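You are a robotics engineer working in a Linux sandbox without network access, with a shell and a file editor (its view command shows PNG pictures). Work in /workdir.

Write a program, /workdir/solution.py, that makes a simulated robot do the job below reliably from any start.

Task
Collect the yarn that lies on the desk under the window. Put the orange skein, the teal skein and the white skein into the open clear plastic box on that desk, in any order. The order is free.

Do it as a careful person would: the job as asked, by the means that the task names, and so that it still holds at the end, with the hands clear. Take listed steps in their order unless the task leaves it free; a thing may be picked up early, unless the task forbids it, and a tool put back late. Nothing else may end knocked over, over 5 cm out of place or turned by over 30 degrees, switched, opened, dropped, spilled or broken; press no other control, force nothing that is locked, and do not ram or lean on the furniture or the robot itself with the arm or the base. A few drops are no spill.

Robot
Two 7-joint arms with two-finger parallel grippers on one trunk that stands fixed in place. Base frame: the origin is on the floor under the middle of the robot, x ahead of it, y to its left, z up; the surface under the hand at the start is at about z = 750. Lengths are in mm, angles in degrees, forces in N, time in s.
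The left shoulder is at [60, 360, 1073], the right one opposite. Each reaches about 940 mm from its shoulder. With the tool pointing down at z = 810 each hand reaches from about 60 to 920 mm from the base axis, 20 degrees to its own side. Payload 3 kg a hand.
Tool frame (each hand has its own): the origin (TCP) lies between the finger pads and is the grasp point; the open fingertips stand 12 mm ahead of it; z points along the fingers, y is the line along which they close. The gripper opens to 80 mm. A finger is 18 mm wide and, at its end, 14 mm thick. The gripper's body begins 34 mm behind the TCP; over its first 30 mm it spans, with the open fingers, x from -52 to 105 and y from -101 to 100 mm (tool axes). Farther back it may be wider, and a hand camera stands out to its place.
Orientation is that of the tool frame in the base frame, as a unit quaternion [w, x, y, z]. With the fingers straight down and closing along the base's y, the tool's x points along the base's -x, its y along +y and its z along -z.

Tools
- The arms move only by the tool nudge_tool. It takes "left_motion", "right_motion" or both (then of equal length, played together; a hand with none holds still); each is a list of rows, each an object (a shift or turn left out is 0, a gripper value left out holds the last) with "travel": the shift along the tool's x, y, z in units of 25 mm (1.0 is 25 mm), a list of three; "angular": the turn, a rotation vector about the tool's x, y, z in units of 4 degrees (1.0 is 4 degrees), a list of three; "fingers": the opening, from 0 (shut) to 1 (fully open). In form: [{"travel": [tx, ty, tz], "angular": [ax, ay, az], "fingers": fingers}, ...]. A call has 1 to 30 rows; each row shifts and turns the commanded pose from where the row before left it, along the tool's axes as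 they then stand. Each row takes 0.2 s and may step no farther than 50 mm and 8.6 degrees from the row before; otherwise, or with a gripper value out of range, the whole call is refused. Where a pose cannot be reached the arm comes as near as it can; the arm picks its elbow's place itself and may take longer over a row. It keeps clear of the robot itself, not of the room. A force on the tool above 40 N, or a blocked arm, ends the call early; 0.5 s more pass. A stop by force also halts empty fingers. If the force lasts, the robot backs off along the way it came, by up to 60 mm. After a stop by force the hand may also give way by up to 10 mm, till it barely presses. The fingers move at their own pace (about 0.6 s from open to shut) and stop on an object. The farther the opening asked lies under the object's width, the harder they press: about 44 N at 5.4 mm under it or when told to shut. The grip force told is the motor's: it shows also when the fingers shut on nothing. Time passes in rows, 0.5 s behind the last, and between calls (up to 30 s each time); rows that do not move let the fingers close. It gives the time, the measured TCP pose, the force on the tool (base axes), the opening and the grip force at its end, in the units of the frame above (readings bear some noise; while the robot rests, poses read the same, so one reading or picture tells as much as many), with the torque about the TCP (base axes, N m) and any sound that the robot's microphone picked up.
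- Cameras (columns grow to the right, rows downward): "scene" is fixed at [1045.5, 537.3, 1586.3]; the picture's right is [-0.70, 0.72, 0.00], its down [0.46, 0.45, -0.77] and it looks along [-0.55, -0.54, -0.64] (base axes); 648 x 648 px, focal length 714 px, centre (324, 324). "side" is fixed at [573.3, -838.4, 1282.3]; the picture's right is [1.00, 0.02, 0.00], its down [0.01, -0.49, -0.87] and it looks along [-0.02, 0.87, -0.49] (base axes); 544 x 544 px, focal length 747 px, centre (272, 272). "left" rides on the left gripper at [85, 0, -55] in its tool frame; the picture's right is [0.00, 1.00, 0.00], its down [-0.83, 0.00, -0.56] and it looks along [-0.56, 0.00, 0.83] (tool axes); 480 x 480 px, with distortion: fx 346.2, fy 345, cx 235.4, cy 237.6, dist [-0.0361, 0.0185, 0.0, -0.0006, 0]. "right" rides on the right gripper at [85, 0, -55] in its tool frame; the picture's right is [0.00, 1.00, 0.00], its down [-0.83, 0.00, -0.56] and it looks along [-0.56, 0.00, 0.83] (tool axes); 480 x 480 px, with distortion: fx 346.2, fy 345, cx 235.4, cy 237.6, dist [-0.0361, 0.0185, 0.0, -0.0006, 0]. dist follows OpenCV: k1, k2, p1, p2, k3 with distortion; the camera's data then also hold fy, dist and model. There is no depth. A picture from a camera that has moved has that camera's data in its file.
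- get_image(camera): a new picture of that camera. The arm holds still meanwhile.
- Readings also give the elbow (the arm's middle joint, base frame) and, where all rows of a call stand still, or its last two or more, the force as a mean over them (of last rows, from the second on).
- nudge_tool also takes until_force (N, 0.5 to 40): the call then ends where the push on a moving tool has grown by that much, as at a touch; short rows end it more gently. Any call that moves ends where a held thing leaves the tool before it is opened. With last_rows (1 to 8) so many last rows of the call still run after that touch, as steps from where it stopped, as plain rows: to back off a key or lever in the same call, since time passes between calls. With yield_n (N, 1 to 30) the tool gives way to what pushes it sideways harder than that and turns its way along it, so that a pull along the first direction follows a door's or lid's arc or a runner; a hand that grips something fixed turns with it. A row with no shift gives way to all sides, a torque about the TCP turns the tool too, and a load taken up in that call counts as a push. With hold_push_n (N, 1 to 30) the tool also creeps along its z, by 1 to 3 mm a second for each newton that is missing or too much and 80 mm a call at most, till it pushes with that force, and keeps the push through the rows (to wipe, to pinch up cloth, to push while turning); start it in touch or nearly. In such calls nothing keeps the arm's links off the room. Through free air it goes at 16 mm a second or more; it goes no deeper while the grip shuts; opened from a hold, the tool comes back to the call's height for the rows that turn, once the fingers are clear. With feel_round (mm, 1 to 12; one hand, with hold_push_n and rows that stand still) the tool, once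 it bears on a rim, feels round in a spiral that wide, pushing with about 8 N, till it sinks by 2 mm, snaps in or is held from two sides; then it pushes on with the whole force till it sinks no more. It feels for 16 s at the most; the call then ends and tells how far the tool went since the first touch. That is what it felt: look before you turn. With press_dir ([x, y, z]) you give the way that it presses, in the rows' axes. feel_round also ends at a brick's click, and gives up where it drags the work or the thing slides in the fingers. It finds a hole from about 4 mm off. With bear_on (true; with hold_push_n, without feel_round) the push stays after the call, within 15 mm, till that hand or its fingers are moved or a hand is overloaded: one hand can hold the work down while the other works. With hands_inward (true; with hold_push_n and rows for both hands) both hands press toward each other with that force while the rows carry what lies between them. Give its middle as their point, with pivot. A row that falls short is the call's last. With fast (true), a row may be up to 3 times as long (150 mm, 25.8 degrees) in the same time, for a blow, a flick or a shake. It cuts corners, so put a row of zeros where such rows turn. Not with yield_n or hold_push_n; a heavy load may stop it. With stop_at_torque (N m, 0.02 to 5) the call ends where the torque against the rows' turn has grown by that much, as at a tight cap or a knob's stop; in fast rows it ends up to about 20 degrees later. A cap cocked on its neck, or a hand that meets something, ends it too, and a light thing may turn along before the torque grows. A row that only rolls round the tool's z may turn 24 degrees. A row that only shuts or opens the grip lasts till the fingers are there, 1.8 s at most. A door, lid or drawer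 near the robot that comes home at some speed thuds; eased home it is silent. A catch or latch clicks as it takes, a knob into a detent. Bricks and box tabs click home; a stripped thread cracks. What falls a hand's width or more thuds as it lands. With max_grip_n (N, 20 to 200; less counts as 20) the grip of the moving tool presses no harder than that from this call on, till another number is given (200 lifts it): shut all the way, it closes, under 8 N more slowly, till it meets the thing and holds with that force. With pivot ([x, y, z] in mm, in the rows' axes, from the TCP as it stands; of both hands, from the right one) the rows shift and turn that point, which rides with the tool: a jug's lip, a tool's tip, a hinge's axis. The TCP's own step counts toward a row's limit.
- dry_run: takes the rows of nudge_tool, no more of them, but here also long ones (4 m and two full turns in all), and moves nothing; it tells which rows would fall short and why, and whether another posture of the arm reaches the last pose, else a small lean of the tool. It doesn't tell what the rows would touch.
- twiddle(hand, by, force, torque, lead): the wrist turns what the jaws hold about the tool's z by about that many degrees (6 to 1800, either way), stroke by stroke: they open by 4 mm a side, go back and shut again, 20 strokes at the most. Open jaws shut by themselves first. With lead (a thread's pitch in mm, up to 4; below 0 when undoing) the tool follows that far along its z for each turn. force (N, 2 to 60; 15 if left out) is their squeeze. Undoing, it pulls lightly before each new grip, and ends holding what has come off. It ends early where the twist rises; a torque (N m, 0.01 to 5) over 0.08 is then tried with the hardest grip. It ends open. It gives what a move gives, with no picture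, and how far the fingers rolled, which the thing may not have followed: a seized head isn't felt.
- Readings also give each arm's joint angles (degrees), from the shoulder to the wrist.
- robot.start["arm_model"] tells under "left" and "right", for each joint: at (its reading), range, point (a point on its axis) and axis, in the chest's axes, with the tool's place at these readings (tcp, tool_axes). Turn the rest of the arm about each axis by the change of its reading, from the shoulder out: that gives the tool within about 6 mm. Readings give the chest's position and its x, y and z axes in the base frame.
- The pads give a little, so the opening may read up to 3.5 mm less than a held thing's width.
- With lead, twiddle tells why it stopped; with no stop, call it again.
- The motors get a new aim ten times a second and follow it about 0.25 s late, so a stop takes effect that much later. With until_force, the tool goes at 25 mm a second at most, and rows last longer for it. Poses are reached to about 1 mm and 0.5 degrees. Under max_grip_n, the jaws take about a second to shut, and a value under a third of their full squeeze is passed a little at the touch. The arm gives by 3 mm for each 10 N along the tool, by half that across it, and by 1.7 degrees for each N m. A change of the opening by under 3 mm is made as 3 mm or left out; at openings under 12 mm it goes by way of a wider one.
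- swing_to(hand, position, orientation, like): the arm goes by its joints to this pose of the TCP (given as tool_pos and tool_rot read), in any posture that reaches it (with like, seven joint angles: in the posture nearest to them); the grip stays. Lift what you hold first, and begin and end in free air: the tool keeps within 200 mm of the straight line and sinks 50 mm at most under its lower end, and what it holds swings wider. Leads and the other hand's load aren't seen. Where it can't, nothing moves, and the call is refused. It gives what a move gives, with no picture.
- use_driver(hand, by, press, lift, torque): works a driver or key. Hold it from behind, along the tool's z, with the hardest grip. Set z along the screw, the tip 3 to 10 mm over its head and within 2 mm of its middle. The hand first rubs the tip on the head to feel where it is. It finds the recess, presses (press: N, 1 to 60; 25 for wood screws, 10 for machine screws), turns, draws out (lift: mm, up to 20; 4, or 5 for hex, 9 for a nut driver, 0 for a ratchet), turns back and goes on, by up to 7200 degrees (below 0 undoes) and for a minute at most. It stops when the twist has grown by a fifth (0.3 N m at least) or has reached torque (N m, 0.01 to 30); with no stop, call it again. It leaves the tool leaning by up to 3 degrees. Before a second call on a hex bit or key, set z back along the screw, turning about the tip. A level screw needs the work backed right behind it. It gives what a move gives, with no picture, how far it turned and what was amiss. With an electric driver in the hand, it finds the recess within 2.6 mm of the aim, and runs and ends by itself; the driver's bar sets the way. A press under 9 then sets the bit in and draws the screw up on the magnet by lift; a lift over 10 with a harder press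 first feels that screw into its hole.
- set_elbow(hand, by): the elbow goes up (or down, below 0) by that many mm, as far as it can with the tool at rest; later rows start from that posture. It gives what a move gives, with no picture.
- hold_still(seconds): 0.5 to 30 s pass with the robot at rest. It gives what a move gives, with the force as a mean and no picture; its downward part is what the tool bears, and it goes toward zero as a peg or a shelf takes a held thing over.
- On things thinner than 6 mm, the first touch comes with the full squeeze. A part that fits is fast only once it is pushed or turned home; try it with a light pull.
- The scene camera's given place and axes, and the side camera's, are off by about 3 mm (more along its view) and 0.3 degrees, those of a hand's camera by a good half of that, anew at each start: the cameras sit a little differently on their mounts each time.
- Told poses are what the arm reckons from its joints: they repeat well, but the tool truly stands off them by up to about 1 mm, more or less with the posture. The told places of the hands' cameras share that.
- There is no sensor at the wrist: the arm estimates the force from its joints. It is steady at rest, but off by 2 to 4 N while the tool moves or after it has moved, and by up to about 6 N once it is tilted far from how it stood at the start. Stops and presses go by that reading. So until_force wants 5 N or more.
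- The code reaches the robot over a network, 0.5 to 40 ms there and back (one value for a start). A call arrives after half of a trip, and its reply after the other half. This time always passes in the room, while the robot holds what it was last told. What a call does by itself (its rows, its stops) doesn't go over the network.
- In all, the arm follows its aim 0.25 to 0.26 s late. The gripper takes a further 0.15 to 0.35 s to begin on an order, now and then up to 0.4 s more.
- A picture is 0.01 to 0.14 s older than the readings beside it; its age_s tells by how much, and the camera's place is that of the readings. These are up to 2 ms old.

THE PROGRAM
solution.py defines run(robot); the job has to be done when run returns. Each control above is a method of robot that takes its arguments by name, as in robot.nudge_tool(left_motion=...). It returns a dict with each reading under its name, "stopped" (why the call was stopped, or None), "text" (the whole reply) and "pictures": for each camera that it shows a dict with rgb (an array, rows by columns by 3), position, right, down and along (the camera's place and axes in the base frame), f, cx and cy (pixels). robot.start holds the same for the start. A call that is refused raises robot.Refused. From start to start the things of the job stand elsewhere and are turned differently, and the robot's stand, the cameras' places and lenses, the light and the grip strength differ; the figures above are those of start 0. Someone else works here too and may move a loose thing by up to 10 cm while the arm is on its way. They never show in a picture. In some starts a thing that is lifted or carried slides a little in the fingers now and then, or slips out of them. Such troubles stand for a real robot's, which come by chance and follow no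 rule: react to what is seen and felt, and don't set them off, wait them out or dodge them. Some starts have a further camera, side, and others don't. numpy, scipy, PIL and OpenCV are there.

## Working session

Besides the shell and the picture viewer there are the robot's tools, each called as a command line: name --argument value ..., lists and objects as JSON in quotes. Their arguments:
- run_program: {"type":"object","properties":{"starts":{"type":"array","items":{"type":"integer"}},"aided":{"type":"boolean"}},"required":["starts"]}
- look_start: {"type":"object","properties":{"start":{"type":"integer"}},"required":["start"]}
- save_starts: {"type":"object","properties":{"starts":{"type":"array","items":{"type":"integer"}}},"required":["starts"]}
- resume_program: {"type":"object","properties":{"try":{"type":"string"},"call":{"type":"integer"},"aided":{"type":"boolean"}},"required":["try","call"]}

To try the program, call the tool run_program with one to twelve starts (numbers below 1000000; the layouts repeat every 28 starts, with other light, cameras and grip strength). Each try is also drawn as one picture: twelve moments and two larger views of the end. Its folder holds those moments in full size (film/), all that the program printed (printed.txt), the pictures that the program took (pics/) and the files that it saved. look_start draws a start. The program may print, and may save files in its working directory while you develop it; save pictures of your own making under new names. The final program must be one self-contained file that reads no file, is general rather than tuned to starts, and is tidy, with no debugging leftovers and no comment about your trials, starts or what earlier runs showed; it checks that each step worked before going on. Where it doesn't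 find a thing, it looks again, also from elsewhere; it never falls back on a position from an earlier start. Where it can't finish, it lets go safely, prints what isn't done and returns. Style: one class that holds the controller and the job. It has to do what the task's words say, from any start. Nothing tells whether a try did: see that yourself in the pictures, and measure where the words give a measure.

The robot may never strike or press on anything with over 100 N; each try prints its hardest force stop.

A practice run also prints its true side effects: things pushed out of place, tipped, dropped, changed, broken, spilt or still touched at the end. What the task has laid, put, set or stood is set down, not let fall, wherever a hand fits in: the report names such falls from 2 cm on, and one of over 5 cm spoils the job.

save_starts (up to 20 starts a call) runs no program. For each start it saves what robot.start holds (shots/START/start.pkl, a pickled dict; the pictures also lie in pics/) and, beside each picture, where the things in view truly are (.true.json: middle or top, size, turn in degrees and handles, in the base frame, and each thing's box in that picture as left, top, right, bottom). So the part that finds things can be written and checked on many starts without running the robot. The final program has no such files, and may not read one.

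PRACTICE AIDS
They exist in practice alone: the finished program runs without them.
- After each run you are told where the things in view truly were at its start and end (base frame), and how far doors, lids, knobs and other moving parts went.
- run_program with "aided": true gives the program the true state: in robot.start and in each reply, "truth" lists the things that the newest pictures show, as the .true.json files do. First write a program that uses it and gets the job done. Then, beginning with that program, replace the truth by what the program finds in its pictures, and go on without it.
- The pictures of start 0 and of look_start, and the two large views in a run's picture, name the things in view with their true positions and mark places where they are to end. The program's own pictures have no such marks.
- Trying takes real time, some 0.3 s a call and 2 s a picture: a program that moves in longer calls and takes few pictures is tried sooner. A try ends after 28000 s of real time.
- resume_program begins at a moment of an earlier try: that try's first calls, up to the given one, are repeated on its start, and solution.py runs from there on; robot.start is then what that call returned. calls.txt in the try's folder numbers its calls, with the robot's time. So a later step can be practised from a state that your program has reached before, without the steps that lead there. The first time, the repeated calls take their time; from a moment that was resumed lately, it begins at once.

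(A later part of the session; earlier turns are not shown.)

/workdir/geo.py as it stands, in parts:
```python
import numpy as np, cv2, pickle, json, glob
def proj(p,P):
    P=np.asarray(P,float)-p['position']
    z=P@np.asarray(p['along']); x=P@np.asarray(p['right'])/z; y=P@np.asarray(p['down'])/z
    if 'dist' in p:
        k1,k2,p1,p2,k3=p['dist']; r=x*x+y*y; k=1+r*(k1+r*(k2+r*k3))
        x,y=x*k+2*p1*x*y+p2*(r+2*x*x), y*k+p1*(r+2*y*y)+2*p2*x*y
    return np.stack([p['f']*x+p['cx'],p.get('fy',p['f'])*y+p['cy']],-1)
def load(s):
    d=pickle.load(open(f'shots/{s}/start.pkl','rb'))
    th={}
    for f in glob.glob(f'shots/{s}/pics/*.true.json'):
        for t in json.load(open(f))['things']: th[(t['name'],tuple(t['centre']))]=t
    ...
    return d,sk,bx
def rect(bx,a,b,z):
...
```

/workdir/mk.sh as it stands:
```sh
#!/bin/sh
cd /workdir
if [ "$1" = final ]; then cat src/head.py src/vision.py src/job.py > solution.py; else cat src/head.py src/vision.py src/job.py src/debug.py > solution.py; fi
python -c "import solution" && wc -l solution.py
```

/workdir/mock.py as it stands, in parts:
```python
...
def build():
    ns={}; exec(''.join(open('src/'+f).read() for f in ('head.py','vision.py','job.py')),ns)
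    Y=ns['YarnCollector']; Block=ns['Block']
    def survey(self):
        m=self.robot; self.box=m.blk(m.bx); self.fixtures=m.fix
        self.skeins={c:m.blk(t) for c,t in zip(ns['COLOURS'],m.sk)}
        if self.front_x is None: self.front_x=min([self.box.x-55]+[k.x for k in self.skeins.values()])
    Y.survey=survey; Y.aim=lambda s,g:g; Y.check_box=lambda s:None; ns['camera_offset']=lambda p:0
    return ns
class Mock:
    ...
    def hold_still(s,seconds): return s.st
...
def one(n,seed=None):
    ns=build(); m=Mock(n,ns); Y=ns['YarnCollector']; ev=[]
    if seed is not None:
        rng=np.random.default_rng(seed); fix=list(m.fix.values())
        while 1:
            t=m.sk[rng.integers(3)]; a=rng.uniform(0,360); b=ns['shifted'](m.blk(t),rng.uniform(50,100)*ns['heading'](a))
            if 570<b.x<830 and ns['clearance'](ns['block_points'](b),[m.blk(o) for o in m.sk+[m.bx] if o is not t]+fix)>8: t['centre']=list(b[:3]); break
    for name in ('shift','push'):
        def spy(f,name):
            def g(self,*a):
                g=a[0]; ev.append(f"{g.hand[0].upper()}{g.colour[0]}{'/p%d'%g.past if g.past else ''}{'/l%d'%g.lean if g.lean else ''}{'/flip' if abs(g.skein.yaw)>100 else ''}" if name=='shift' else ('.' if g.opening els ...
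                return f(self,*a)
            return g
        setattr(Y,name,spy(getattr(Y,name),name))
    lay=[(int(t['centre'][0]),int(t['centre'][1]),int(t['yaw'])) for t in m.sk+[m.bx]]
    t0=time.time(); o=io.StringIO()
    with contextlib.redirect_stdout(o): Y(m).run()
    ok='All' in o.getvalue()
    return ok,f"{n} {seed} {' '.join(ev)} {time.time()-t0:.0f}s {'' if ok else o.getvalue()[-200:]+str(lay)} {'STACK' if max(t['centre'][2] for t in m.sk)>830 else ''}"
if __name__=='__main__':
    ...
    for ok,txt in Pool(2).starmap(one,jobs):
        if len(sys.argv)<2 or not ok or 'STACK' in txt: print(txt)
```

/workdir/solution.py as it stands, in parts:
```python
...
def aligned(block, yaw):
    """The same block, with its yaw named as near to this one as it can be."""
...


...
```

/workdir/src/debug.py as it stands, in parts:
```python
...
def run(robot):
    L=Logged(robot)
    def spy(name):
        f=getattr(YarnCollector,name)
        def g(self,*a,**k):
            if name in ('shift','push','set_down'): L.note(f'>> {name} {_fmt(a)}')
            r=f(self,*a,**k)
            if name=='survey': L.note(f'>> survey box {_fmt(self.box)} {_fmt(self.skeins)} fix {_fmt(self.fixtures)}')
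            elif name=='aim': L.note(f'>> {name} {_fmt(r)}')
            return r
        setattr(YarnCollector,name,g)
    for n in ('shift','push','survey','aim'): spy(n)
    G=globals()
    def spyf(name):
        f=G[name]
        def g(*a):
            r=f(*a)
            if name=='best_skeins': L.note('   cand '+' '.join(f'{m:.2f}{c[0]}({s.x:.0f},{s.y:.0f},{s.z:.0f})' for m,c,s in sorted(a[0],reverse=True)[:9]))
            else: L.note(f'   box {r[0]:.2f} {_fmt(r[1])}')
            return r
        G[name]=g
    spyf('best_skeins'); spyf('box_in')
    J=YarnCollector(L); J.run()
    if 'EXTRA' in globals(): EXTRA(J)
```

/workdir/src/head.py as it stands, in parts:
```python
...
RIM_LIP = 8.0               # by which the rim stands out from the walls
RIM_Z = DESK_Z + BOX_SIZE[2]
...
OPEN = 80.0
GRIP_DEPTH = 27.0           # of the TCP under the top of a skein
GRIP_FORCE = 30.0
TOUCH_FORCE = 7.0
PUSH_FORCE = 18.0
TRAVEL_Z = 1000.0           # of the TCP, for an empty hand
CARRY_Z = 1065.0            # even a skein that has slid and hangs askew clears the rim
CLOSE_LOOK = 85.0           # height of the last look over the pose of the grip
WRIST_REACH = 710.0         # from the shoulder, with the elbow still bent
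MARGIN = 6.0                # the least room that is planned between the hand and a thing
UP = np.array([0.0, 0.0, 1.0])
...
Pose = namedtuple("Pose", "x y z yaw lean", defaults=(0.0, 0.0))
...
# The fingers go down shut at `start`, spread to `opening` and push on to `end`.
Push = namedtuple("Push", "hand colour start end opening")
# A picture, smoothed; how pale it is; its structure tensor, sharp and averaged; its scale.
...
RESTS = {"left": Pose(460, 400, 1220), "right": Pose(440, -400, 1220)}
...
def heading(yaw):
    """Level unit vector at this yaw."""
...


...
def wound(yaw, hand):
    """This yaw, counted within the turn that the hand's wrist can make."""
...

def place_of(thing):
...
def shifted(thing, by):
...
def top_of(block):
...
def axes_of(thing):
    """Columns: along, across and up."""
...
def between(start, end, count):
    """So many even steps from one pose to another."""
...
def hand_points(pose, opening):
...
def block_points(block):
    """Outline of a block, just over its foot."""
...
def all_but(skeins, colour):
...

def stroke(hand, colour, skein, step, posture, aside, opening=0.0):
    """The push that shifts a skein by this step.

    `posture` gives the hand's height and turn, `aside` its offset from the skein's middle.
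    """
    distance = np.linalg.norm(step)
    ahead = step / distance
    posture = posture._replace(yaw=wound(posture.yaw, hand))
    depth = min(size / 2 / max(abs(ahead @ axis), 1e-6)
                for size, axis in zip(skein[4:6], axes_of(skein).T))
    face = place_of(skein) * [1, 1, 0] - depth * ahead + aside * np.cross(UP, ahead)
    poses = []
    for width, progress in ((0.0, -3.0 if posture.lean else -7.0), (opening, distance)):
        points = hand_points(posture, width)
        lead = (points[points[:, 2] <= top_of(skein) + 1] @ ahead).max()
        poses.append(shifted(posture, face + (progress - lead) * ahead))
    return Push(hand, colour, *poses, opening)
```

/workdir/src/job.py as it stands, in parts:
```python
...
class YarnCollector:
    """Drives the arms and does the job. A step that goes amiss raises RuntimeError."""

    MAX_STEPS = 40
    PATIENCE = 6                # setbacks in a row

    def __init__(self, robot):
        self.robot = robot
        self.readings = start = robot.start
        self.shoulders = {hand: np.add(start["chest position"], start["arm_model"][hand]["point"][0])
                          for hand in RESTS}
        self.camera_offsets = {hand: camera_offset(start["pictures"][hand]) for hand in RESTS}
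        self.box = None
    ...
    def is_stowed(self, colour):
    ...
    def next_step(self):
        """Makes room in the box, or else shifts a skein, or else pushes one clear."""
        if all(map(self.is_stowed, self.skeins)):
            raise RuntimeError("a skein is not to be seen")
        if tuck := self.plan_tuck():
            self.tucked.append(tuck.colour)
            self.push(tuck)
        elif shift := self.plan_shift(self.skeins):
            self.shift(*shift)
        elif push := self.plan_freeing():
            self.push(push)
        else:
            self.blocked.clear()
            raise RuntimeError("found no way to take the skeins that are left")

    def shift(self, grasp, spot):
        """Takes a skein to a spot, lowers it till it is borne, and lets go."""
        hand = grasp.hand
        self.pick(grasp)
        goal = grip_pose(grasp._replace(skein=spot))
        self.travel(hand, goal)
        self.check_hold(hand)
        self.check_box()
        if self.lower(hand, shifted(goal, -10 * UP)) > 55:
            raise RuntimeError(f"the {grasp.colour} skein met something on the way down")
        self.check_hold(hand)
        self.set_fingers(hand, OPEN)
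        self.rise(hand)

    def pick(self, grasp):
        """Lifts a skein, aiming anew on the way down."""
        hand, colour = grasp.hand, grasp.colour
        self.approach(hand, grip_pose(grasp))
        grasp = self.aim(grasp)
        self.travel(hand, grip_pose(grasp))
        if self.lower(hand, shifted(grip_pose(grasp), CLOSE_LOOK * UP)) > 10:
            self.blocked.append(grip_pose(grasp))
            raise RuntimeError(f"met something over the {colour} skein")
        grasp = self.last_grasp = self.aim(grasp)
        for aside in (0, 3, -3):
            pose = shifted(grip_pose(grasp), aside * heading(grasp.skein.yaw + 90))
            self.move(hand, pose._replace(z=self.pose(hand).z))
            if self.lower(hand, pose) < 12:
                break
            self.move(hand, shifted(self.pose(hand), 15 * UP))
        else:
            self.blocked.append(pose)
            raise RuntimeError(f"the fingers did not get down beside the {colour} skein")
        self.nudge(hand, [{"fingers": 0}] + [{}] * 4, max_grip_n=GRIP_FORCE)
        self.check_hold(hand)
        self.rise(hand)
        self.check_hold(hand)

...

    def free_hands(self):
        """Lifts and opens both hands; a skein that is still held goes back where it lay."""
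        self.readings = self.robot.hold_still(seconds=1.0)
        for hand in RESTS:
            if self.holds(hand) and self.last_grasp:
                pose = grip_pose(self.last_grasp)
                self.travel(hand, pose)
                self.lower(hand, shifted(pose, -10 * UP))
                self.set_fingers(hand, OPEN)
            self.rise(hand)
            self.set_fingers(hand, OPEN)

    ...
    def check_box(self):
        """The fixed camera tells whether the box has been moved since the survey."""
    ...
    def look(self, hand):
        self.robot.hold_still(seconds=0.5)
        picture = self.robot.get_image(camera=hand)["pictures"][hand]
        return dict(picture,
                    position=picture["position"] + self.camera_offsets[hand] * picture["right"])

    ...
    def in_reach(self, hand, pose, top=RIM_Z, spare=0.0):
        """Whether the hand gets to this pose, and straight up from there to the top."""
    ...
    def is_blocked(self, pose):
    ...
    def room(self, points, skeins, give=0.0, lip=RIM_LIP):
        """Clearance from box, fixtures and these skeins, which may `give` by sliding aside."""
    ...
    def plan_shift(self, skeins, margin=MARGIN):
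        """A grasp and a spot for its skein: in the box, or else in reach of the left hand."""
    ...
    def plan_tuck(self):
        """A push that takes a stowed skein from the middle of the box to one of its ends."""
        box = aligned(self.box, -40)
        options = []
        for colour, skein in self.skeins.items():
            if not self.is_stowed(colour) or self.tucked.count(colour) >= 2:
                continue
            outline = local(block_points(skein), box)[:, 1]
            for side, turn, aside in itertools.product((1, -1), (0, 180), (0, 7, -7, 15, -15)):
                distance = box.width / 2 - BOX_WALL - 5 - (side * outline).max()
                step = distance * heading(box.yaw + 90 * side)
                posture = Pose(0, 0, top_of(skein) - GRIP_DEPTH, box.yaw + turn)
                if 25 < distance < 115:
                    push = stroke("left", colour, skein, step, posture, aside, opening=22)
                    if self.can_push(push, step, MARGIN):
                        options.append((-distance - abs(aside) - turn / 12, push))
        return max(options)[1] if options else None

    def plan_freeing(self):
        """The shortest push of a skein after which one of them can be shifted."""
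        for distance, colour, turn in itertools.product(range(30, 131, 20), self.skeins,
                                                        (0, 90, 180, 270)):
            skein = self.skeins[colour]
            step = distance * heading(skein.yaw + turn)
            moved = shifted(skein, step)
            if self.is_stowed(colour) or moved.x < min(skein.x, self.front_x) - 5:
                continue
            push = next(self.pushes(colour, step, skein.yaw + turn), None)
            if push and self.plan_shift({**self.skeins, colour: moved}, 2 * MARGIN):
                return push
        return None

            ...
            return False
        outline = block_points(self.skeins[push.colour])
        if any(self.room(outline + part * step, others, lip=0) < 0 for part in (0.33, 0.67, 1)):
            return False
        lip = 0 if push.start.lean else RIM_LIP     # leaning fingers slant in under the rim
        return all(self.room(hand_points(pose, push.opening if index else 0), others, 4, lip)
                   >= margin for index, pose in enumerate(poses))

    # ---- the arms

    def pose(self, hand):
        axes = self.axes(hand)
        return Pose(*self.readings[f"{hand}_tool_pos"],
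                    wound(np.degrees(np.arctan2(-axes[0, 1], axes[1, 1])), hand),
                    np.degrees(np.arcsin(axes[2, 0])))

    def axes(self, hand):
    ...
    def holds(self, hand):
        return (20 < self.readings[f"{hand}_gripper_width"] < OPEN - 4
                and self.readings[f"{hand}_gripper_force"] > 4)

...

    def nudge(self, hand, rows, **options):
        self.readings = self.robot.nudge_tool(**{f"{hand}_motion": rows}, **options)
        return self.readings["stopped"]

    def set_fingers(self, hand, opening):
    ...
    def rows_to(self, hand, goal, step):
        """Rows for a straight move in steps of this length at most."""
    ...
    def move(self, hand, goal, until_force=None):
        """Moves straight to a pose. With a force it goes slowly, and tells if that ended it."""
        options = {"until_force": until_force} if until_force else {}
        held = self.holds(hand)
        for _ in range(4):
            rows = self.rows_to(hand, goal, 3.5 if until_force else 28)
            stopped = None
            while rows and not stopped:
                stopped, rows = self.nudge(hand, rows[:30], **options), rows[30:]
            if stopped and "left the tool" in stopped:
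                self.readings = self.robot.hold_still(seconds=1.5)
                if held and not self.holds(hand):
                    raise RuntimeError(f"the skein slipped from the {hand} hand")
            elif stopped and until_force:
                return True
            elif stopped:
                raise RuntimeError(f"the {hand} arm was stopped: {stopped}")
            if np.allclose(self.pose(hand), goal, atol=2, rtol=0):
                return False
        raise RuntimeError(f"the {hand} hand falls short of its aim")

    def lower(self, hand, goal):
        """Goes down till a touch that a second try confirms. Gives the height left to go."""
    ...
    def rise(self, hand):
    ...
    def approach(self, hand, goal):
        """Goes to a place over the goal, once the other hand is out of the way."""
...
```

```bash
cd /workdir && cat > lg.py <<'E'
"""compact log: only the steps with a grip on a skein, with the pose of the moving skein relative to the TCP"""
import sys,re,ast,numpy as np
for d in sys.argv[1:]:
    print('==',d); last=None; T0=None; out=[]
    for l in open(d+'/log.txt'):
        l=l.rstrip()
        if l.startswith('>> shift'): 
            m=re.match(r'>> shift \(\((\w+),(\w+),B\((.*?)\),(-?\d+),(-?\d+)\),B\((.*?)\)',l); out.append(f"\n{m[1][0].upper()}{m[2][0]} p{m[4]} l{m[5]}:")
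        elif l.startswith('>> push'): out.append('\npush'+(' tuck' if l.endswith('22))') else ''))
        elif l.startswith('      T'):
            T=ast.literal_eval(l.strip()[2:])
            if T0:
                new=[t for t in T if t not in T0]; old=[t for t in T0 if t not in T]
                for t in new:
                    if t[0]=='box': out.append(f' BOX{t[1:]}')
                    elif last and last[2]>3 and 20<last[1]<76: out.append(f" [{last[3]} z{last[0][2]} dz{t[1][2]-last[0][2]} r{np.hypot(t[1][0]-last[0][0],t[1][1]-last[0][1]):.0f} t{t[3]} w{last[1]:.0f}]")
                    elif old and min(np.linalg.norm(np.subtract(t[1],o[1])) for o in old)>12: out.append(f" <{last and last[3]} {t[1]} y{t[2]} t{t[3]}>")
            T0=T
        else:
            m=re.match(r'\d+ t=\S+ (\S+) \w+ (\[.*?\]) F=\[.*?\] w=(\S+)/(\S+) ?(.*)',l)
            if m:
                last=(ast.literal_eval(m[2]),float(m[3]),float(m[4]),[w for w in m[1].split('/') if w not in('move','shift')][-1][:4])
                if 'left the tool' in m[5]: out.append(f' LEFT@{last[0]}')
    print(''.join(out).replace(', ',','))
E
python lg.py runs/020_start30 runs/020_start33
```

```text
== runs/020_start30

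Lt p0 l0: <lowe [729,-116,787] y-17 t0>
Rt p0 l0: [pick z798 dz-10 r1 t0 w41] [rise z909 dz-33 r2 t0 w40] [rise z1065 dz-34 r2 t0 w40] [trav z1065 dz-34 r1 t0 w40] [lowe z960 dz-33 r1 t0 w40] [lowe z855 dz-33 r1 t0 w40] [lowe z821 dz-33 r1 t0 w40]
Lt p0 l0: [pick z798 dz-10 r1 t0 w40] LEFT@[632,-169,910]
Lt p0 l0: [pick z800 dz-12 r1 t0 w41] [rise z909 dz-37 r1 t0 w43] [rise z1065 dz-37 r1 t0 w41] [trav z1064 dz-46 r0 t1 w39] [lowe z959 dz-46 r1 t1 w39] [lowe z855 dz-46 r1 t1 w39] [lowe z838 dz-46 r2 t0 w39]
push tuck <push [685,346,791] y0 t0>
Rw p40 l0: [pick z799 dz-11 r44 t0 w41] [rise z909 dz-43 r35 t22 w51] [rise z1064 dz-52 r36 t21 w40] [trav z1065 dz-56 r32 t26 w40] [lowe z960 dz-56 r32 t26 w40] [lowe z873 dz-55 r33 t25 w40] [lowe z873 dz-55 r34 t24 w40] [lowe z873 dz-55 r33 t25 w40] [rise z910 dz-55 r34 t25 w40] [rise z1065 dz-56 r33 t25 w40] [trav z1065 dz-55 r33 t25 w40] [lowe z960 dz-56 r33 t25 w40] [lowe z872 dz-55 r34 t24 w40] [lowe z871 dz-54 r34 t24 w40] <set_ [765,-328,787] y179 t0>
Rw p40 l0: [pick z799 dz-12 r41 t0 w44] [rise z909 dz-13 r42 t0 w40] [rise z1066 dz-13 r41 t1 w40] [trav z1064 dz-12 r40 t0 w40] LEFT@[653,-135,999] <lowe [659,-130,787] y-120 t0>
Lw p0 l0: [pick z800 dz-12 r1 t0 w40] [rise z909 dz-33 r1 t0 w42] [rise z1066 dz-33 r1 t0 w40] [trav z1064 dz-41 r1 t0 w40] [trav z1064 dz-41 r2 t0 w40] [lowe z959 dz-42 r1 t0 w40] [lowe z854 dz-42 r1 t0 w40] [lowe z832 dz-40 r1 t0 w40] [lowe z832 dz-40 r2 t0 w40]
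push tuck <push [686,136,791] y180 t0>
push <push [642,-33,786] y180 t1>
Lo p0 l0: [pick z797 dz-9 r1 t0 w40] LEFT@[643,-30,910]
Lo p0 l0: [pick z800 dz-12 r2 t0 w41] [rise z909 dz-12 r1 t1 w41] LEFT@[645,-30,1035] <rise [642,-36,787] y180 t0>
Lo p0 l0: [pick z799 dz-11 r1 t0 w40] [rise z909 dz-11 r1 t0 w40] [rise z1066 dz-12 r1 t0 w40] [trav z1065 dz-12 r1 t0 w40] [trav z1065 dz-12 r1 t1 w40] [lowe z961 dz-12 r2 t0 w40] [lowe z856 dz-12 r1 t0 w40] [lowe z804 dz-12 r2 t0 w40]
== runs/020_start33

Lt p-15 l0: LEFT@[651,-159,796] [pick z796 dz-8 r14 t0 w52] [rise z909 dz-37 r11 t9 w43] [rise z1065 dz-37 r12 t9 w41] [trav z1066 dz-38 r11 t10 w41] [lowe z961 dz-44 r9 t13 w41] [lowe z855 dz-44 r10 t13 w41] [lowe z851 dz-44 r10 t12 w41] [rise z910 dz-44 r10 t12 w41] [rise z1065 dz-44 r10 t12 w41] [trav z1066 dz-44 r9 t12 w41] [lowe z961 dz-44 r9 t12 w41] [lowe z855 dz-43 r9 t12 w41] [lowe z844 dz-43 r12 t9 w41] [lowe z842 dz-43 r12 t9 w41] <set_ [655,-159,787] y-33 t0>
Lt p0 l0: LEFT@[657,-159,798] [pick z798 dz-10 r1 t0 w44] [rise z910 dz-12 r1 t1 w42] [rise z1065 dz-13 r0 t0 w42] [trav z1064 dz-12 r1 t1 w42] [lowe z960 dz-12 r0 t1 w42] [lowe z854 dz-12 r0 t1 w42] [lowe z804 dz-12 r0 t0 w42]
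push tuck <push [685,345,791] y-1 t0>
Rw p0 l0: [pick z797 dz-9 r2 t0 w42] [rise z910 dz-10 r2 t0 w42] LEFT@[702,-302,1063] <rise [700,-303,787] y0 t0>
Rw p0 l0: [pick z800 dz-12 r1 t0 w43] [rise z909 dz-37 r0 t0 w44] [rise z1064 dz-38 r0 t0 w41] <trav [631,-180,988] y60 t0> <trav [632,-179,787] y60 t0>
Lw p0 l0: [pick z800 dz-12 r1 t0 w42] [rise z910 dz-13 r0 t0 w42] [rise z1064 dz-13 r1 t0 w42] [trav z1066 dz-13 r1 t0 w42] [lowe z961 dz-13 r0 t0 w42] [lowe z856 dz-13 r1 t0 w42] [lowe z804 dz-13 r1 t0 w42]
push tuck <push [684,134,791] y0 t0>
push <push [680,-48,787] y-1 t1>
Lo p0 l0: LEFT@[681,-48,798] [pick z798 dz-10 r0 t0 w45] [rise z909 dz-12 r1 t1 w42] [rise z1065 dz-11 r1 t1 w42] [trav z1066 dz-12 r0 t1 w42] [trav z1066 dz-12 r0 t0 w42] [lowe z961 dz-12 r1 t1 w42] [lowe z856 dz-12 r1 t1 w42] [lowe z804 dz-12 r1 t1 w42]
```

```bash
cd /workdir && python - <<'E'
j=open('src/job.py').read()
j=j.replace('''        if self.lower(hand, shifted(goal, -10 * UP)) > 55:
            raise''','''        self.lower(hand, shifted(goal, -10 * UP))
        if self.pose(hand).z > RIM_Z + 20:
            raise''')
j=j.replace('''        self.nudge(hand, [{"fingers": 0}] + [{}] * 4, max_grip_n=GRIP_FORCE)
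''','''        self.nudge(hand, [{"fingers": 0}], max_grip_n=GRIP_FORCE)
        self.wait(1.5)
''')
j=j.replace("self.readings = self.robot.hold_still(seconds=1.0)","self.wait(1.0)").replace("self.readings = self.robot.hold_still(seconds=1.5)","self.wait(1.5)").replace("        self.robot.hold_still(seconds=0.5)","        self.wait(0.5)")
j=j.replace('''    def nudge(self, hand''','''    def wait(self, seconds):
        self.readings = self.robot.hold_still(seconds=seconds)

    def nudge(self, hand''')
j=j.replace("MAX_STEPS = 40","MAX_STEPS = 60").replace("PATIENCE = 6 ","PATIENCE = 12")
j=j.replace("return (20 < self","return (10 < self")
j=j.replace("top_of(skein) - GRIP_DEPTH, box.yaw + turn","top_of(skein) - 27, box.yaw + turn")
open('src/job.py','w').write(j)
h=open('src/head.py').read()
h=h.replace("GRIP_DEPTH = 27.0","GRIP_DEPTH = 31.0").replace("GRIP_FORCE = 30.0","GRIP_FORCE = 45.0")
open('src/head.py','w').write(h)
l=open('lg.py').read().replace("20<last[1]<76","8<last[1]<76").replace("w{last[1]:.0f}]","w{last[1]:.0f}/{last[2]:.0f}]")
l=l.replace("    print(''.join(out)","""    out2=[]; prev=None
    for o in out:
        m=re.match(r' \\[\\w+ z\\d+ dz(-?\\d+) r\\d+ t(\\d+)',o)
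        if m:
            v=int(m[1]),int(m[2])
            if prev and abs(v[0]-prev[0])<4 and abs(v[1]-prev[1])<4: continue
            prev=v
        elif o.startswith('\\n'): prev=None
        out2.append(o)
    out=out2
    print(''.join(out)""")
open('lg.py','w').write(l)
E
./mk.sh
```

```text
1016 solution.py
```

run_program --starts '[30,33]' --aided true

```text
start 30: the program ran to its end; ended at 479 s after 229 calls; force stops 0; side effects: none; picture: runs/021_start30/film.png
truly, at the start (base frame, mm): yarn skein middle [746.0, -327.0, 787.0], turned 178.0 degrees; yarn box middle [670.0, 240.0, 830.0], turned 0.0 degrees; yarn skein middle [642.0, -11.0, 787.0], turned 178.0 degrees; yarn skein middle [639.0, -151.0, 787.0], turned -19.0 degrees; webcam shutter middle [913.0, 27.0, 1173.0], slid to 0.0 (shut 0.0, open 22.0); sale computer middle [964.0, 16.0, 967.0], turned -103.0 degrees
truly, at the end (base frame, mm): yarn skein middle [684.0, 137.0, 791.0], turned -180.0 degrees; yarn box middle [670.0, 240.0, 830.0], turned 0.0 degrees; yarn skein middle [687.0, 240.0, 791.0], turned -180.0 degrees; yarn skein middle [672.0, 346.0, 791.0], turned 180.0 degrees
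truly, parts that move: webcam shutter slides from 0 (shut) to 22 (open) mm: 0 at the start, 0 to 0 on the way, 0 at the end; sale computer power button slides from 0 (shut) to 2 (open) mm: -0 at the start, -0 to -0 on the way, -0 at the end; calculator plus key slides from 0 (shut) to 2 (open) mm: -0 at the start, -0 to -0 on the way, -0 at the end; calculator minus key slides from 0 (shut) to 2 (open) mm: -0 at the start, -0 to -0 on the way, -0 at the end; calculator equals key slides from 0 (shut) to 2 (open) mm: -0 at the start, -0 to -0 on the way, -0 at the end; calculator zero key slides from 0 (shut) to 2 (open) mm: -0 at the start, -0 to -0 on the way, -0 at the end; calculator clear key slides from 0 (shut) to 2 (open) mm: -0 at the start, -0 to -0 on the way, -0 at the end; calculator three key slides from 0 (shut) to 2 (open) mm: -0 at the start, -0 to -0 on the way, -0 at the end
Setback: the teal skein is not where it was
Setback: the skein slipped from the right hand
All yarn is in the box.

start 33: the program ran to its end; ended at 443 s after 214 calls; force stops 0; side effects: none; picture: runs/021_start33/film.png
truly, at the start (base frame, mm): yarn skein middle [700.0, -300.0, 787.0], turned 0.0 degrees; yarn box middle [670.0, 240.0, 830.0], turned 0.0 degrees; yarn skein middle [680.0, -20.0, 787.0], turned 0.0 degrees; yarn skein middle [662.0, -166.0, 787.0], turned -33.0 degrees; webcam shutter middle [913.0, 28.0, 1173.0], slid to 0.0 (shut 0.0, open 22.0); sale computer power button middle [875.0, -189.0, 839.0], slid to -0.0 (shut 0.0, open 2.0); sale computer middle [964.0, 16.0, 967.0], turned -103.0 degrees
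truly, at the end (base frame, mm): yarn skein middle [684.0, 134.0, 791.0], turned 0.0 degrees; yarn box middle [670.0, 240.0, 830.0], turned 0.0 degrees; yarn skein middle [684.0, 239.0, 791.0], turned 0.0 degrees; yarn skein middle [695.0, 344.0, 791.0], turned 0.0 degrees
truly, parts that move: webcam shutter slides from 0 (shut) to 22 (open) mm: 0 at the start, 0 to 0 on the way, 0 at the end; sale computer power button slides from 0 (shut) to 2 (open) mm: -0 at the start, -0 to -0 on the way, -0 at the end; calculator plus key slides from 0 (shut) to 2 (open) mm: -0 at the start, -0 to -0 on the way, -0 at the end; calculator times key slides from 0 (shut) to 2 (open) mm: -0 at the start, -0 to -0 on the way, -0 at the end; calculator slash key slides from 0 (shut) to 2 (open) mm: -0 at the start, -0 to -0 on the way, -0 at the end; calculator equals key slides from 0 (shut) to 2 (open) mm: -0 at the start, -0 to -0 on the way, -0 at the end; calculator six key slides from 0 (shut) to 2 (open) mm: -0 at the start, -0 to -0 on the way, -0 at the end; calculator five key slides from 0 (shut) to 2 (open) mm: -0 at the start, -0 to -0 on the way, -0 at the end
All yarn is in the box.
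```

```bash
cd /workdir && python lg.py runs/021_*
```

```text
== runs/021_start30

Lt p0 l0: <lowe [624,-218,787] y-20 t0>
Lt p20 l0: LEFT@[603,-211,794] [pick z794 dz-7 r23 t0 w44/36]
push tuck <push [672,346,791] y180 t0>
Rw p40 l0: [pick z794 dz-7 r42 t0 w42/38] LEFT@[653,-136,990] <lowe [653,-134,787] y-118 t0>
Lw p0 l0: [pick z795 dz-8 r123 t0 w38/39]
push tuck <push [684,137,791] y-180 t0>
push <push [642,-36,787] y180 t1>
Lo p0 l0: LEFT@[643,-34,793] [pick z793 dz-5 r0 t0 w40/39]
== runs/021_start33

Lt p-15 l0: LEFT@[651,-159,794] [pick z794 dz-6 r14 t0 w44/20]
push tuck <push [695,345,791] y0 t0>
Rw p0 l0: [pick z794 dz-7 r1 t0 w42/27]
Lw p0 l0: [pick z794 dz-6 r1 t0 w42/26]
push tuck <push [684,134,791] y0 t0>
push <push [679,-48,787] y-1 t1>
Lo p0 l0: [pick z796 dz-9 r1 t0 w43/25] [rise z1065 dz-36 r1 t0 w43/22] [trav z1066 dz-40 r2 t0 w41/25]
```

```bash
cd /workdir && for d in 021_start30 020_start30; do n=$(grep -n "right \[653, -13[56], 99" runs/$d/log.txt | head -1 | cut -d: -f1); sed -n "$((n-12)),$((n+3))p" runs/$d/log.txt | cut -c1-175 | sed "s/('box', [^)]*), //"; echo; done
```

```text
98 t=207.2 shift/pick right [787, -329, 794] F=[3, 1, 2] w=42.3/38.5 
      T [('ske', [642, -11, 787], 178, 0), ('ske', [672, 346, 791], 180, 0), ('ske', [745, -328, 787], 178, 0)]
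      T [('ske', [642, -11, 787], 178, 0), ('ske', [672, 346, 791], 180, 0), ('ske', [745, -328, 788], 178, 0)]
100 t=210.8 shift/pick/rise/move right [787, -329, 909] F=[-1, 2, -1] w=38.6/37.3 
      T [('ske', [642, -11, 787], 178, 0), ('ske', [672, 346, 791], 180, 0), ('ske', [745, -328, 902], 178, 0)]
101 t=212.5 shift/pick/rise/move right [787, -330, 1065] F=[3, 2, -1] w=38.6/37.4 
      T [('ske', [642, -11, 787], 178, 0), ('ske', [672, 346, 791], 180, 0), ('ske', [745, -328, 1058], 178, 0)]
102 t=214.8 shift/travel/move right [653, -136, 1066] F=[2, -1, 0] w=38.6/37.4 
      T [('ske', [632, -172, 1059], -120, 0), ('ske', [642, -11, 787], 178, 0), ('ske', [672, 346, 791], 180, 0)]
      T [('ske', [632, -172, 1058], -120, 0), ('ske', [642, -11, 787], 178, 0), ('ske', [672, 346, 791], 180, 0)]
103 pic scene shift/check_box cpu=24.8
   box 0.62 B(660.0,244.0,830,-0.1)
104 t=220.0 shift/lower/move right [653, -136, 990] F=[2, 1, 1] w=46.9/0.1 stopped in row 22 (right hand): the held thing left the tool; the commanded pose is now the measured
      T [('ske', [642, -10, 787], 179, 0), ('ske', [653, -134, 787], -118, 0), ('ske', [672, 346, 791], 180, 0)]
107 t=224.3 free_hands/rise/move right [653, -136, 1000] F=[0, 1, 1] w=0.0/30.7 
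108 t=225.8 free_hands/set_fingers right [653, -136, 1000] F=[0, 1, 1] w=79.6/0.0 

193 t=402.6 shift/pick/move right [806, -330, 884] F=[1, 0, 0] w=80.0/0.0 
194 t=408.1 shift/pick/lower/move right [806, -330, 799] F=[3, 1, 2] w=80.0/0.1 
195 t=410.2 shift/pick right [806, -330, 799] F=[2, 2, 3] w=43.7/17.5 
      T [('ske', [642, -11, 787], 178, 0), ('ske', [685, 346, 791], 0, 0), ('ske', [765, -329, 787], 179, 0)]
196 t=411.5 shift/pick/rise/move right [807, -330, 909] F=[1, 0, 0] w=40.5/24.3 
      T [('ske', [642, -11, 787], 178, 0), ('ske', [685, 346, 791], 0, 0), ('ske', [765, -330, 896], 179, 0)]
197 t=413.3 shift/pick/rise/move right [806, -329, 1066] F=[4, 2, 0] w=40.5/24.5 
      T [('ske', [642, -11, 787], 178, 0), ('ske', [685, 346, 791], 0, 0), ('ske', [765, -329, 1053], 179, 1)]
198 t=415.6 shift/travel/move right [652, -136, 1064] F=[2, 1, -2] w=40.5/23.7 
      T [('ske', [632, -171, 1052], -120, 0), ('ske', [642, -11, 787], 178, 0), ('ske', [685, 346, 791], 0, 0)]
199 pic scene shift/check_box cpu=44.8
   box 0.57 B(660.3,244.0,830,179.9)
200 t=420.3 shift/lower/move right [653, -135, 999] F=[2, 2, 1] w=44.2/0.1 stopped in row 19 (right hand): the held thing left the tool; the commanded pose is now the measured
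      T [('ske', [642, -7, 787], -180, 0), ('ske', [659, -130, 787], -120, 0), ('ske', [685, 346, 791], 0, 0)]
203 t=425.6 free_hands/set_fingers right [653, -135, 999] F=[2, 1, 1] w=80.0/0.1 
204 t=428.6 survey/look_from/travel/move right [471, -290, 1219] F=[3, 1, 0] w=80.0/0.1 
```

```bash
cd /workdir && python - <<'E'
h=open('src/head.py').read()
h=h.replace('''PUSH_FORCE = 18.0
''','''PUSH_FORCE = 18.0
DRAG_FORCE = 6.0            # with which the fingertips bear on a skein to drag it
HOOK_LEAN = 35.0
''')
h=h.replace('''Push = namedtuple("Push", "hand colour start end opening")''','''Push = namedtuple("Push", "hand colour start end opening", defaults=(0.0,))''')
a=h.index("def stroke(")
h=h[:a]+'''def to_edge(block, ahead):
    """Distance from a block's middle to its side, in this direction."""
    return min(size / 2 / max(abs(ahead @ axis), 1e-6)
               for size, axis in zip(block[4:6], axes_of(block).T))


'''+h[a:].replace('''    depth = min(size / 2 / max(abs(ahead @ axis), 1e-6)
                for size, axis in zip(skein[4:6], axes_of(skein).T))
    face = place_of(skein) * [1, 1, 0] - depth * ahead + aside * np.cross(UP, ahead)
''','''    face = (place_of(skein) * [1, 1, 0] - to_edge(skein, ahead) * ahead
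            + aside * np.cross(UP, ahead))
''')
open('src/head.py','w').write(h)
j=open('src/job.py').read()
j=j.replace('''        elif push := self.plan_freeing():
            self.push(push)
''','''        elif push := self.plan_freeing(self.pushes, 90):
            self.push(push)
        elif drag := self.plan_freeing(self.drags, 30):
            self.drag(drag)
''')
j=j.replace('''    def free_hands(self):''','''    def drag(self, drag):
        hand = drag.hand
        self.approach(hand, drag.start)
        self.set_fingers(hand, 0)
        self.check_box()
        if abs(self.lower(hand, shifted(drag.start, -10 * UP)) - 10) > 7:
            raise RuntimeError(f"the fingers did not meet the top of the {drag.colour} skein")
        self.nudge(hand, self.rows_to(hand, drag.end, 4), hold_push_n=DRAG_FORCE,
                   press_dir=(-UP @ self.axes(hand)).tolist())
        self.rise(hand)

    def free_hands(self):''')
a=j.index("    def plan_freeing(self):"); b=j.index("    # ---- the arms")
j=j[:a]+'''    def plan_freeing(self, strokes, spacing):
        """A stroke along the shortest way to a layout in which a skein can be shifted."""
        loose = [colour for colour in self.skeins if not self.is_stowed(colour)]
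        for distance, colour, turn in itertools.product(range(30, 131, 20), loose,
                                                        range(0, 360, spacing)):
            skein = self.skeins[colour]
            step = distance * heading(skein.yaw + turn)
            moved = shifted(skein, step)
            if moved.x < min(skein.x, self.front_x) - 5 or not self.can_slide(colour, step):
                continue
            push = next(strokes(colour, skein.yaw + turn, distance), None)
            if push and self.plan_shift({**self.skeins, colour: moved}, 2 * MARGIN):
                return push
        return None

    def pushes(self, colour, way, distance):
        """The ways to push a skein: upright, or with leaning fingers hooked in under the rim."""
        skein = self.skeins[colour]
        upright = Pose(0, 0, top_of(skein) - 22, way)
        hooked = Pose(0, 0, top_of(skein) + 6, way, HOOK_LEAN)
        postures = ((upright, MARGIN, RIM_LIP), (upright._replace(yaw=way + 180), MARGIN, RIM_LIP),
                    (hooked, 1, 0))
        for (posture, margin, lip), hand, aside in itertools.product(postures, RESTS, (0, 15, -15)):
            push = stroke(hand, colour, skein, distance * heading(way), posture, aside)
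            if self.can_push(push, margin, lip):
                yield push

    def drags(self, colour, way, distance):
        """The ways to drag a skein by its top. It follows the fingertips about half of the way."""
        skein, ahead = self.skeins[colour], heading(way)
        span = to_edge(skein, ahead) - 12
        for behind, lean, turn, hand in itertools.product((span, span / 2, 0), (0, HOOK_LEAN),
                                                          (0, 90, 180, 270), RESTS):
            posture = Pose(0, 0, 0, wound(way + turn, hand), lean)
            points = hand_points(posture, 0)
            tip = points[points[:, 2] < points[:, 2].min() + 1].mean(axis=0)
            start = shifted(posture, place_of(skein) + skein.height / 2 * UP - behind * ahead - tip)
            length = min(1.5 * (span + behind), 2 * distance, 100)
            drag = Push(hand, colour, start, shifted(start, length * ahead))
            if self.can_push(drag):
                yield drag

    def can_slide(self, colour, step):
        """Whether a skein has a free way. What it nearly touches already is no obstacle."""
        outline, others = block_points(self.skeins[colour]), all_but(self.skeins, colour)
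        rooms = [self.room(outline + part * step, others, lip=0) for part in (0, 0.33, 0.67, 1)]
        return min(rooms[1:]) >= min(rooms[0] - 1, 0)

    def can_push(self, push, margin=MARGIN, lip=RIM_LIP):
        if self.is_blocked(push.start) or not (self.in_reach(push.hand, push.start, TRAVEL_Z)
                                               and self.in_reach(push.hand, push.end)):
            return False
        hands = [hand_points(pose, push.opening) for pose in between(push.start, push.end, 4)]
        return all(self.room(points, all_but(self.skeins, push.colour), 4, lip) >= margin
                   for points in [hand_points(push.start, 0)] + hands)

'''+j[b:]
j=j.replace('''                if 25 < distance < 115:
                    push = stroke("left", colour, skein, step, posture, aside, opening=22)
                    if self.can_push(push, step, MARGIN):
''','''                if 25 < distance < 115 and self.can_slide(colour, step):
                    push = stroke("left", colour, skein, step, posture, aside, opening=22)
                    if self.can_push(push):
''')
open('src/job.py','w').write(j)
d=open('src/debug.py').read().replace("for n in ('shift','push','survey','aim')","for n in ('shift','push','drag','survey','aim')").replace("if name in ('shift','push','set_down')","if name in ('shift','push','drag')")
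open('src/debug.py','w').write(d)
m=open('mock.py').read()
m=m.replace("    Y.survey=survey;","""    def drag(self,d):
        t=self.robot.sk[ns['COLOURS'].index(d.colour)]; v=ns['place_of'](d.end)-ns['place_of'](d.start); t['centre']=(t['centre']+0.5*v).tolist(); self.robot.ev.append(f"DRAG({d.hand[0]},{d.start.lean:.0f},{np.linalg.norm(v):.0f})")
    Y.drag=drag; Y.survey=survey;""").replace("Y=ns['YarnCollector']; ev=[]","Y=ns['YarnCollector']; ev=m.ev; Y.PATIENCE=1").replace("or 'STACK' in txt","or 'STACK' in txt or 'DRAG' in txt").replace("o.getvalue()[-200:]+str(lay)","'FAIL '+str(lay)")
open('mock.py','w').write(m)
E
./mk.sh && OMP_NUM_THREADS=1 timeout 570 python mock.py 0 224 | cut -c1-260
```

```text
1054 solution.py
2 2 Lt . Ro/p40 Lo . DRAG(l,35,54) PUSH(l,lean35,53) Lw 4s  
5 5 Lt/p-15 . Ro Lo . DRAG(l,35,72) PUSH(l,lean35,33) Lw 4s  
9 9 Lt . Ro Lo . DRAG(l,35,54) Lw/p40 2s  
0 28 Lt/flip . Ro/p40/flip Lo . DRAG(l,35,54) Rw/p-15 Lw 5s  
3 31 Rt Lt . Ro/p-15 Lo . DRAG(l,35,89) Lw/p40/flip 4s  
5 61 Lt/p-15 . Ro Lo . DRAG(l,35,60) Lw/p-15 2s  
11 67 Lt . Ro Lo . 3s FAIL [(725, -196, 175), (678, -56, -141), (782, 134, 0), (720, 340, 0)] 
0 84 Lt/flip . Ro/p40/flip Lo . DRAG(l,35,60) Rw/p20 Lw 5s  
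1 113 Lo . Lt . 1s FAIL [(591, -209, 177), (632, -107, 170), (790, 66, 31), (642, 297, 168)] 
5 117 Lt/p-15 . Ro Lo . DRAG(l,35,72) PUSH(l,lean35,53) Lw 3s  
7 119 Lt . Ro Lo . 4s FAIL [(679, -200, 159), (671, -40, 177), (765, 129, -1), (670, 340, 0)] 
18 130 Lt/p-15 . Ro Lo . DRAG(l,35,44) DRAG(l,35,60) Lw 4s  
24 136 Lt . PUSH(r,lean0,37) Lo/p-15 . DRAG(l,35,60) Lw/p40/flip 3s  
3 143 Rt Lt . Ro/p-15 Lo . DRAG(l,0,60) Lw/p-15 3s  
6 146 Lt . Ro Lo . DRAG(l,35,60) Lw/p40 3s  
7 147 Lt . Ro Lo . DRAG(l,35,44) PUSH(l,lean35,33) Lw 3s  
11 151 Lt . Ro Lo . DRAG(l,35,54) PUSH(l,lean35,53) Lw 3s  
18 158 Lt/p-15 . Ro Lo . DRAG(l,35,44) DRAG(l,35,60) Lw 5s  
19 159 Lt . Ro/p40 Lo . DRAG(l,35,72) Lw/p40 3s  
25 165 Lw . PUSH(r,lean35,113) Ro/p40/flip Lo . DRAG(r,0,36) DRAG(r,35,60) Rt Lt 11s  
26 166 Lt . Lo/p40/flip . DRAG(l,35,72) PUSH(l,lean35,33) Lw 3s  
14 182 Lt . Ro/p40/flip Lo . DRAG(l,35,54) PUSH(l,lean35,53) Lw 4s  
0 196 Lt/flip . Ro/p40/flip Lo . DRAG(l,35,60) Rw/p20 Lw 5s  
```

```bash
cd /workdir && python - <<'E'
j=open('src/job.py').read()
j=j.replace('''        for behind, lean, turn, hand in itertools.product((span, span / 2, 0), (0, HOOK_LEAN),
                                                          (0, 90, 180, 270), RESTS):
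''','''        for behind, lean, turn, hand in itertools.product(span * np.array([1, 0.5, 0, -0.5]),
                                                          (0, HOOK_LEAN), (0, 90, 180, 270), RESTS):
''')
open('src/job.py','w').write(j)
E
cat > src/extra.py <<'E'

_ns=YarnCollector.next_step
def _next(self):
    loose=[c for c in self.skeins if not self.is_stowed(c)]
    if len(loose)==1 and not self.plan_tuck() and not getattr(self,'done',0):
        self.done=1; k=aligned(self.skeins[loose[0]],0)
        if self.box.y<260: p=next(self.pushes(loose[0],k.yaw+90,self.box.y-149-36-k.y-10))
        else: p=next(self.pushes(loose[0],k.yaw,55))
        return self.push(p)
    return _ns(self)
YarnCollector.next_step=_next
E
./mk.sh && cat src/extra.py >> solution.py; for r in "67 68" "113 114" "119 120"; do OMP_NUM_THREADS=1 python mock.py $r | cut -c1-200; done
```

```text
1054 solution.py
11 67 Lt . Ro Lo . DRAG(l,35,22) DRAG(l,35,22) PUSH(l,lean35,53) Lw 5s  
1 113 Lo . Lt . DRAG(l,0,45) DRAG(l,0,60) Lw/p40/flip 2s  
7 119 Lt . Ro Lo . DRAG(l,35,22) PUSH(l,lean35,73) Lw 4s  
```

run_program --starts '[46,39]' --aided true

```text
start 46: the program ran to its end; ended at 564 s after 282 calls; force stops 0; side effects: none; picture: runs/022_start46/film.png
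truly, at the start (base frame, mm): yarn skein middle [669.0, -287.0, 787.0], turned 5.0 degrees; yarn box middle [670.0, 240.0, 830.0], turned 0.0 degrees; yarn skein middle [680.0, -20.0, 787.0], turned 0.0 degrees; yarn skein middle [630.0, -148.0, 787.0], turned 159.0 degrees; webcam shutter middle [913.0, 27.0, 1173.0], slid to 0.0 (shut 0.0, open 22.0); sale computer middle [964.0, 16.0, 967.0], turned -103.0 degrees; calculator plus key middle [841.0, 218.0, 764.0], slid to -0.0 (shut 0.0, open 2.0); calculator equals key middle [850.0, 242.0, 764.0], slid to -0.0 (shut 0.0, open 2.0); calculator minus key middle [863.0, 210.0, 764.0], slid to -0.0 (shut 0.0, open 2.0); calculator zero key middle [859.0, 265.0, 764.0], slid to -0.0 (shut 0.0, open 2.0); calculator three key middle [872.0, 234.0, 764.0], slid to -0.0 (shut 0.0, open 2.0); calculator clear key middle [867.0, 289.0, 764.0], slid to -0.0 (shut 0.0, open 2.0); calculator times key middle [885.0, 202.0, 764.0], slid to -0.0 (shut 0.0, open 2.0); calculator two key middle [880.0, 257.0, 764.0], slid to -0.0 (shut 0.0, open 2.0); calculator six key middle [893.0, 226.0, 764.0], slid to -0.0 (shut 0.0, open 2.0); calculator one key middle [889.0, 281.0, 764.0], slid to -0.0 (shut 0.0, open 2.0)
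truly, at the end (base frame, mm): yarn skein middle [734.0, 49.0, 787.0], turned 5.0 degrees; yarn box middle [670.0, 240.0, 830.0], turned 0.0 degrees; yarn skein middle [659.0, 137.0, 791.0], turned 0.0 degrees; yarn skein middle [688.0, 346.0, 791.0], turned 180.0 degrees
truly, parts that move: webcam shutter slides from 0 (shut) to 22 (open) mm: 0 at the start, 0 to 0 on the way, 0 at the end; calculator plus key slides from 0 (shut) to 2 (open) mm: -0 at the start, -0 to -0 on the way, -0 at the end; calculator equals key slides from 0 (shut) to 2 (open) mm: -0 at the start, -0 to -0 on the way, -0 at the end; calculator minus key slides from 0 (shut) to 2 (open) mm: -0 at the start, -0 to -0 on the way, -0 at the end; calculator zero key slides from 0 (shut) to 2 (open) mm: -0 at the start, -0 to -0 on the way, -0 at the end; calculator three key slides from 0 (shut) to 2 (open) mm: -0 at the start, -0 to -0 on the way, -0 at the end; calculator clear key slides from 0 (shut) to 2 (open) mm: -0 at the start, -0 to -0 on the way, -0 at the end; calculator times key slides from 0 (shut) to 2 (open) mm: -0 at the start, -0 to -0 on the way, -0 at the end
Setback: the white skein is not where it was
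Setback: found no way to take the skeins that are left
Setback: found no way to take the skeins that are left
Setback: found no way to take the skeins that are left
Setback: found no way to take the skeins that are left
Setback: found no way to take the skeins that are left
Setback: found no way to take the skeins that are left
Setback: found no way to take the skeins that are left
Setback: found no way to take the skeins that are left
Setback: found no way to take the skeins that are left
Setback: found no way to take the skeins that are left
Setback: found no way to take the skeins that are left
Setback: found no way to take the skeins that are left
Not seen in the box: white

start 39: the program ran to its end; ended at 465 s after 223 calls; force stops 1, the hardest at 40 N; side effects: none; picture: runs/022_start39/film.png
truly, at the start (base frame, mm): yarn skein middle [725.0, -196.0, 787.0], turned 175.0 degrees; yarn box middle [720.0, 340.0, 830.0], turned 0.0 degrees; yarn skein middle [730.0, 80.0, 787.0], turned 0.0 degrees; yarn skein middle [678.0, -56.0, 787.0], turned -141.0 degrees; memo pad middle [813.0, -427.0, 818.0], turned -95.0 degrees; tablet case middle [811.0, -428.0, 810.0], turned -97.0 degrees
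truly, at the end (base frame, mm): yarn skein middle [760.0, 238.0, 791.0], turned 0.0 degrees; yarn box middle [720.0, 340.0, 830.0], turned 0.0 degrees; yarn skein middle [733.0, 341.0, 791.0], turned -1.0 degrees; yarn skein middle [736.0, 447.0, 791.0], turned 180.0 degrees
truly, parts that move: webcam shutter slides from 0 (shut) to 22 (open) mm: 0 at the start, 0 to 0 on the way, 0 at the end; sale computer power button slides from 0 (shut) to 2 (open) mm: -0 at the start, -0 to -0 on the way, -0 at the end; calculator plus key slides from 0 (shut) to 2 (open) mm: -0 at the start, -0 to -0 on the way, -0 at the end; calculator minus key slides from 0 (shut) to 2 (open) mm: -0 at the start, -0 to -0 on the way, -0 at the end; calculator times key slides from 0 (shut) to 2 (open) mm: -0 at the start, -0 to -0 on the way, -0 at the end; calculator equals key slides from 0 (shut) to 2 (open) mm: -0 at the start, -0 to -0 on the way, -0 at the end; calculator zero key slides from 0 (shut) to 2 (open) mm: -0 at the start, -0 to -0 on the way, -0 at the end; calculator clear key slides from 0 (shut) to 2 (open) mm: -0 at the start, -0 to -0 on the way, -0 at the end
Setback: the white skein is not where it was
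All yarn is in the box.
```

```bash
cd /workdir && sed -i "s/        elif l.startswith('>> push')/        elif l.startswith('>> drag'): out.append('\\\\n'+l[3:])\n        elif l.startswith('>> push')/" lg.py && python lg.py runs/022_*
```

```text
== runs/022_start39

Lt p0 l0: [pick z794 dz-6 r2 t0 w49/12]
push tuck <push [736,447,791] y180 t0>
Rw p0 l0: <lowe [662,-199,787] y176 t0>
Lw p40 l0: [pick z794 dz-6 r42 t0 w46/22] [rise z908 dz-56 r26 t37 w44/22] <set_ [760,306,791] y0 t0>
push tuck <push [760,238,791] y0 t0>
push <push [784,81,787] y0 t0>
drag ((left,orange,(784.1,83.9,840.0,-150.7,35.0),(731.8,54.6,840.0,-150.7,35.0),0.0)) <drag [754,62,785] y0 t0>
Lo p0 l0: [pick z794 dz-6 r2 t0 w49/16] [rise z1065 dz-35 r0 t0 w44/22]
== runs/022_start46

Lt p0 l0: LEFT@[629,-146,794] [pick z794 dz-6 r2 t0 w45/38]
push tuck <push [688,346,791] y180 t0>
Rw p0 l0: <lowe [731,-305,788] y5 t0> <lowe [755,-312,787] y6 t0>
Lo p40 l0: [pick z795 dz-7 r39 t0 w39/38]
push tuck <push [659,137,791] y0 t0>
push <push [749,-213,787] y6 t0> <push [743,-109,787] y6 t0> <push [737,-3,787] y5 t0> <push [734,49,787] y5 t0>
```

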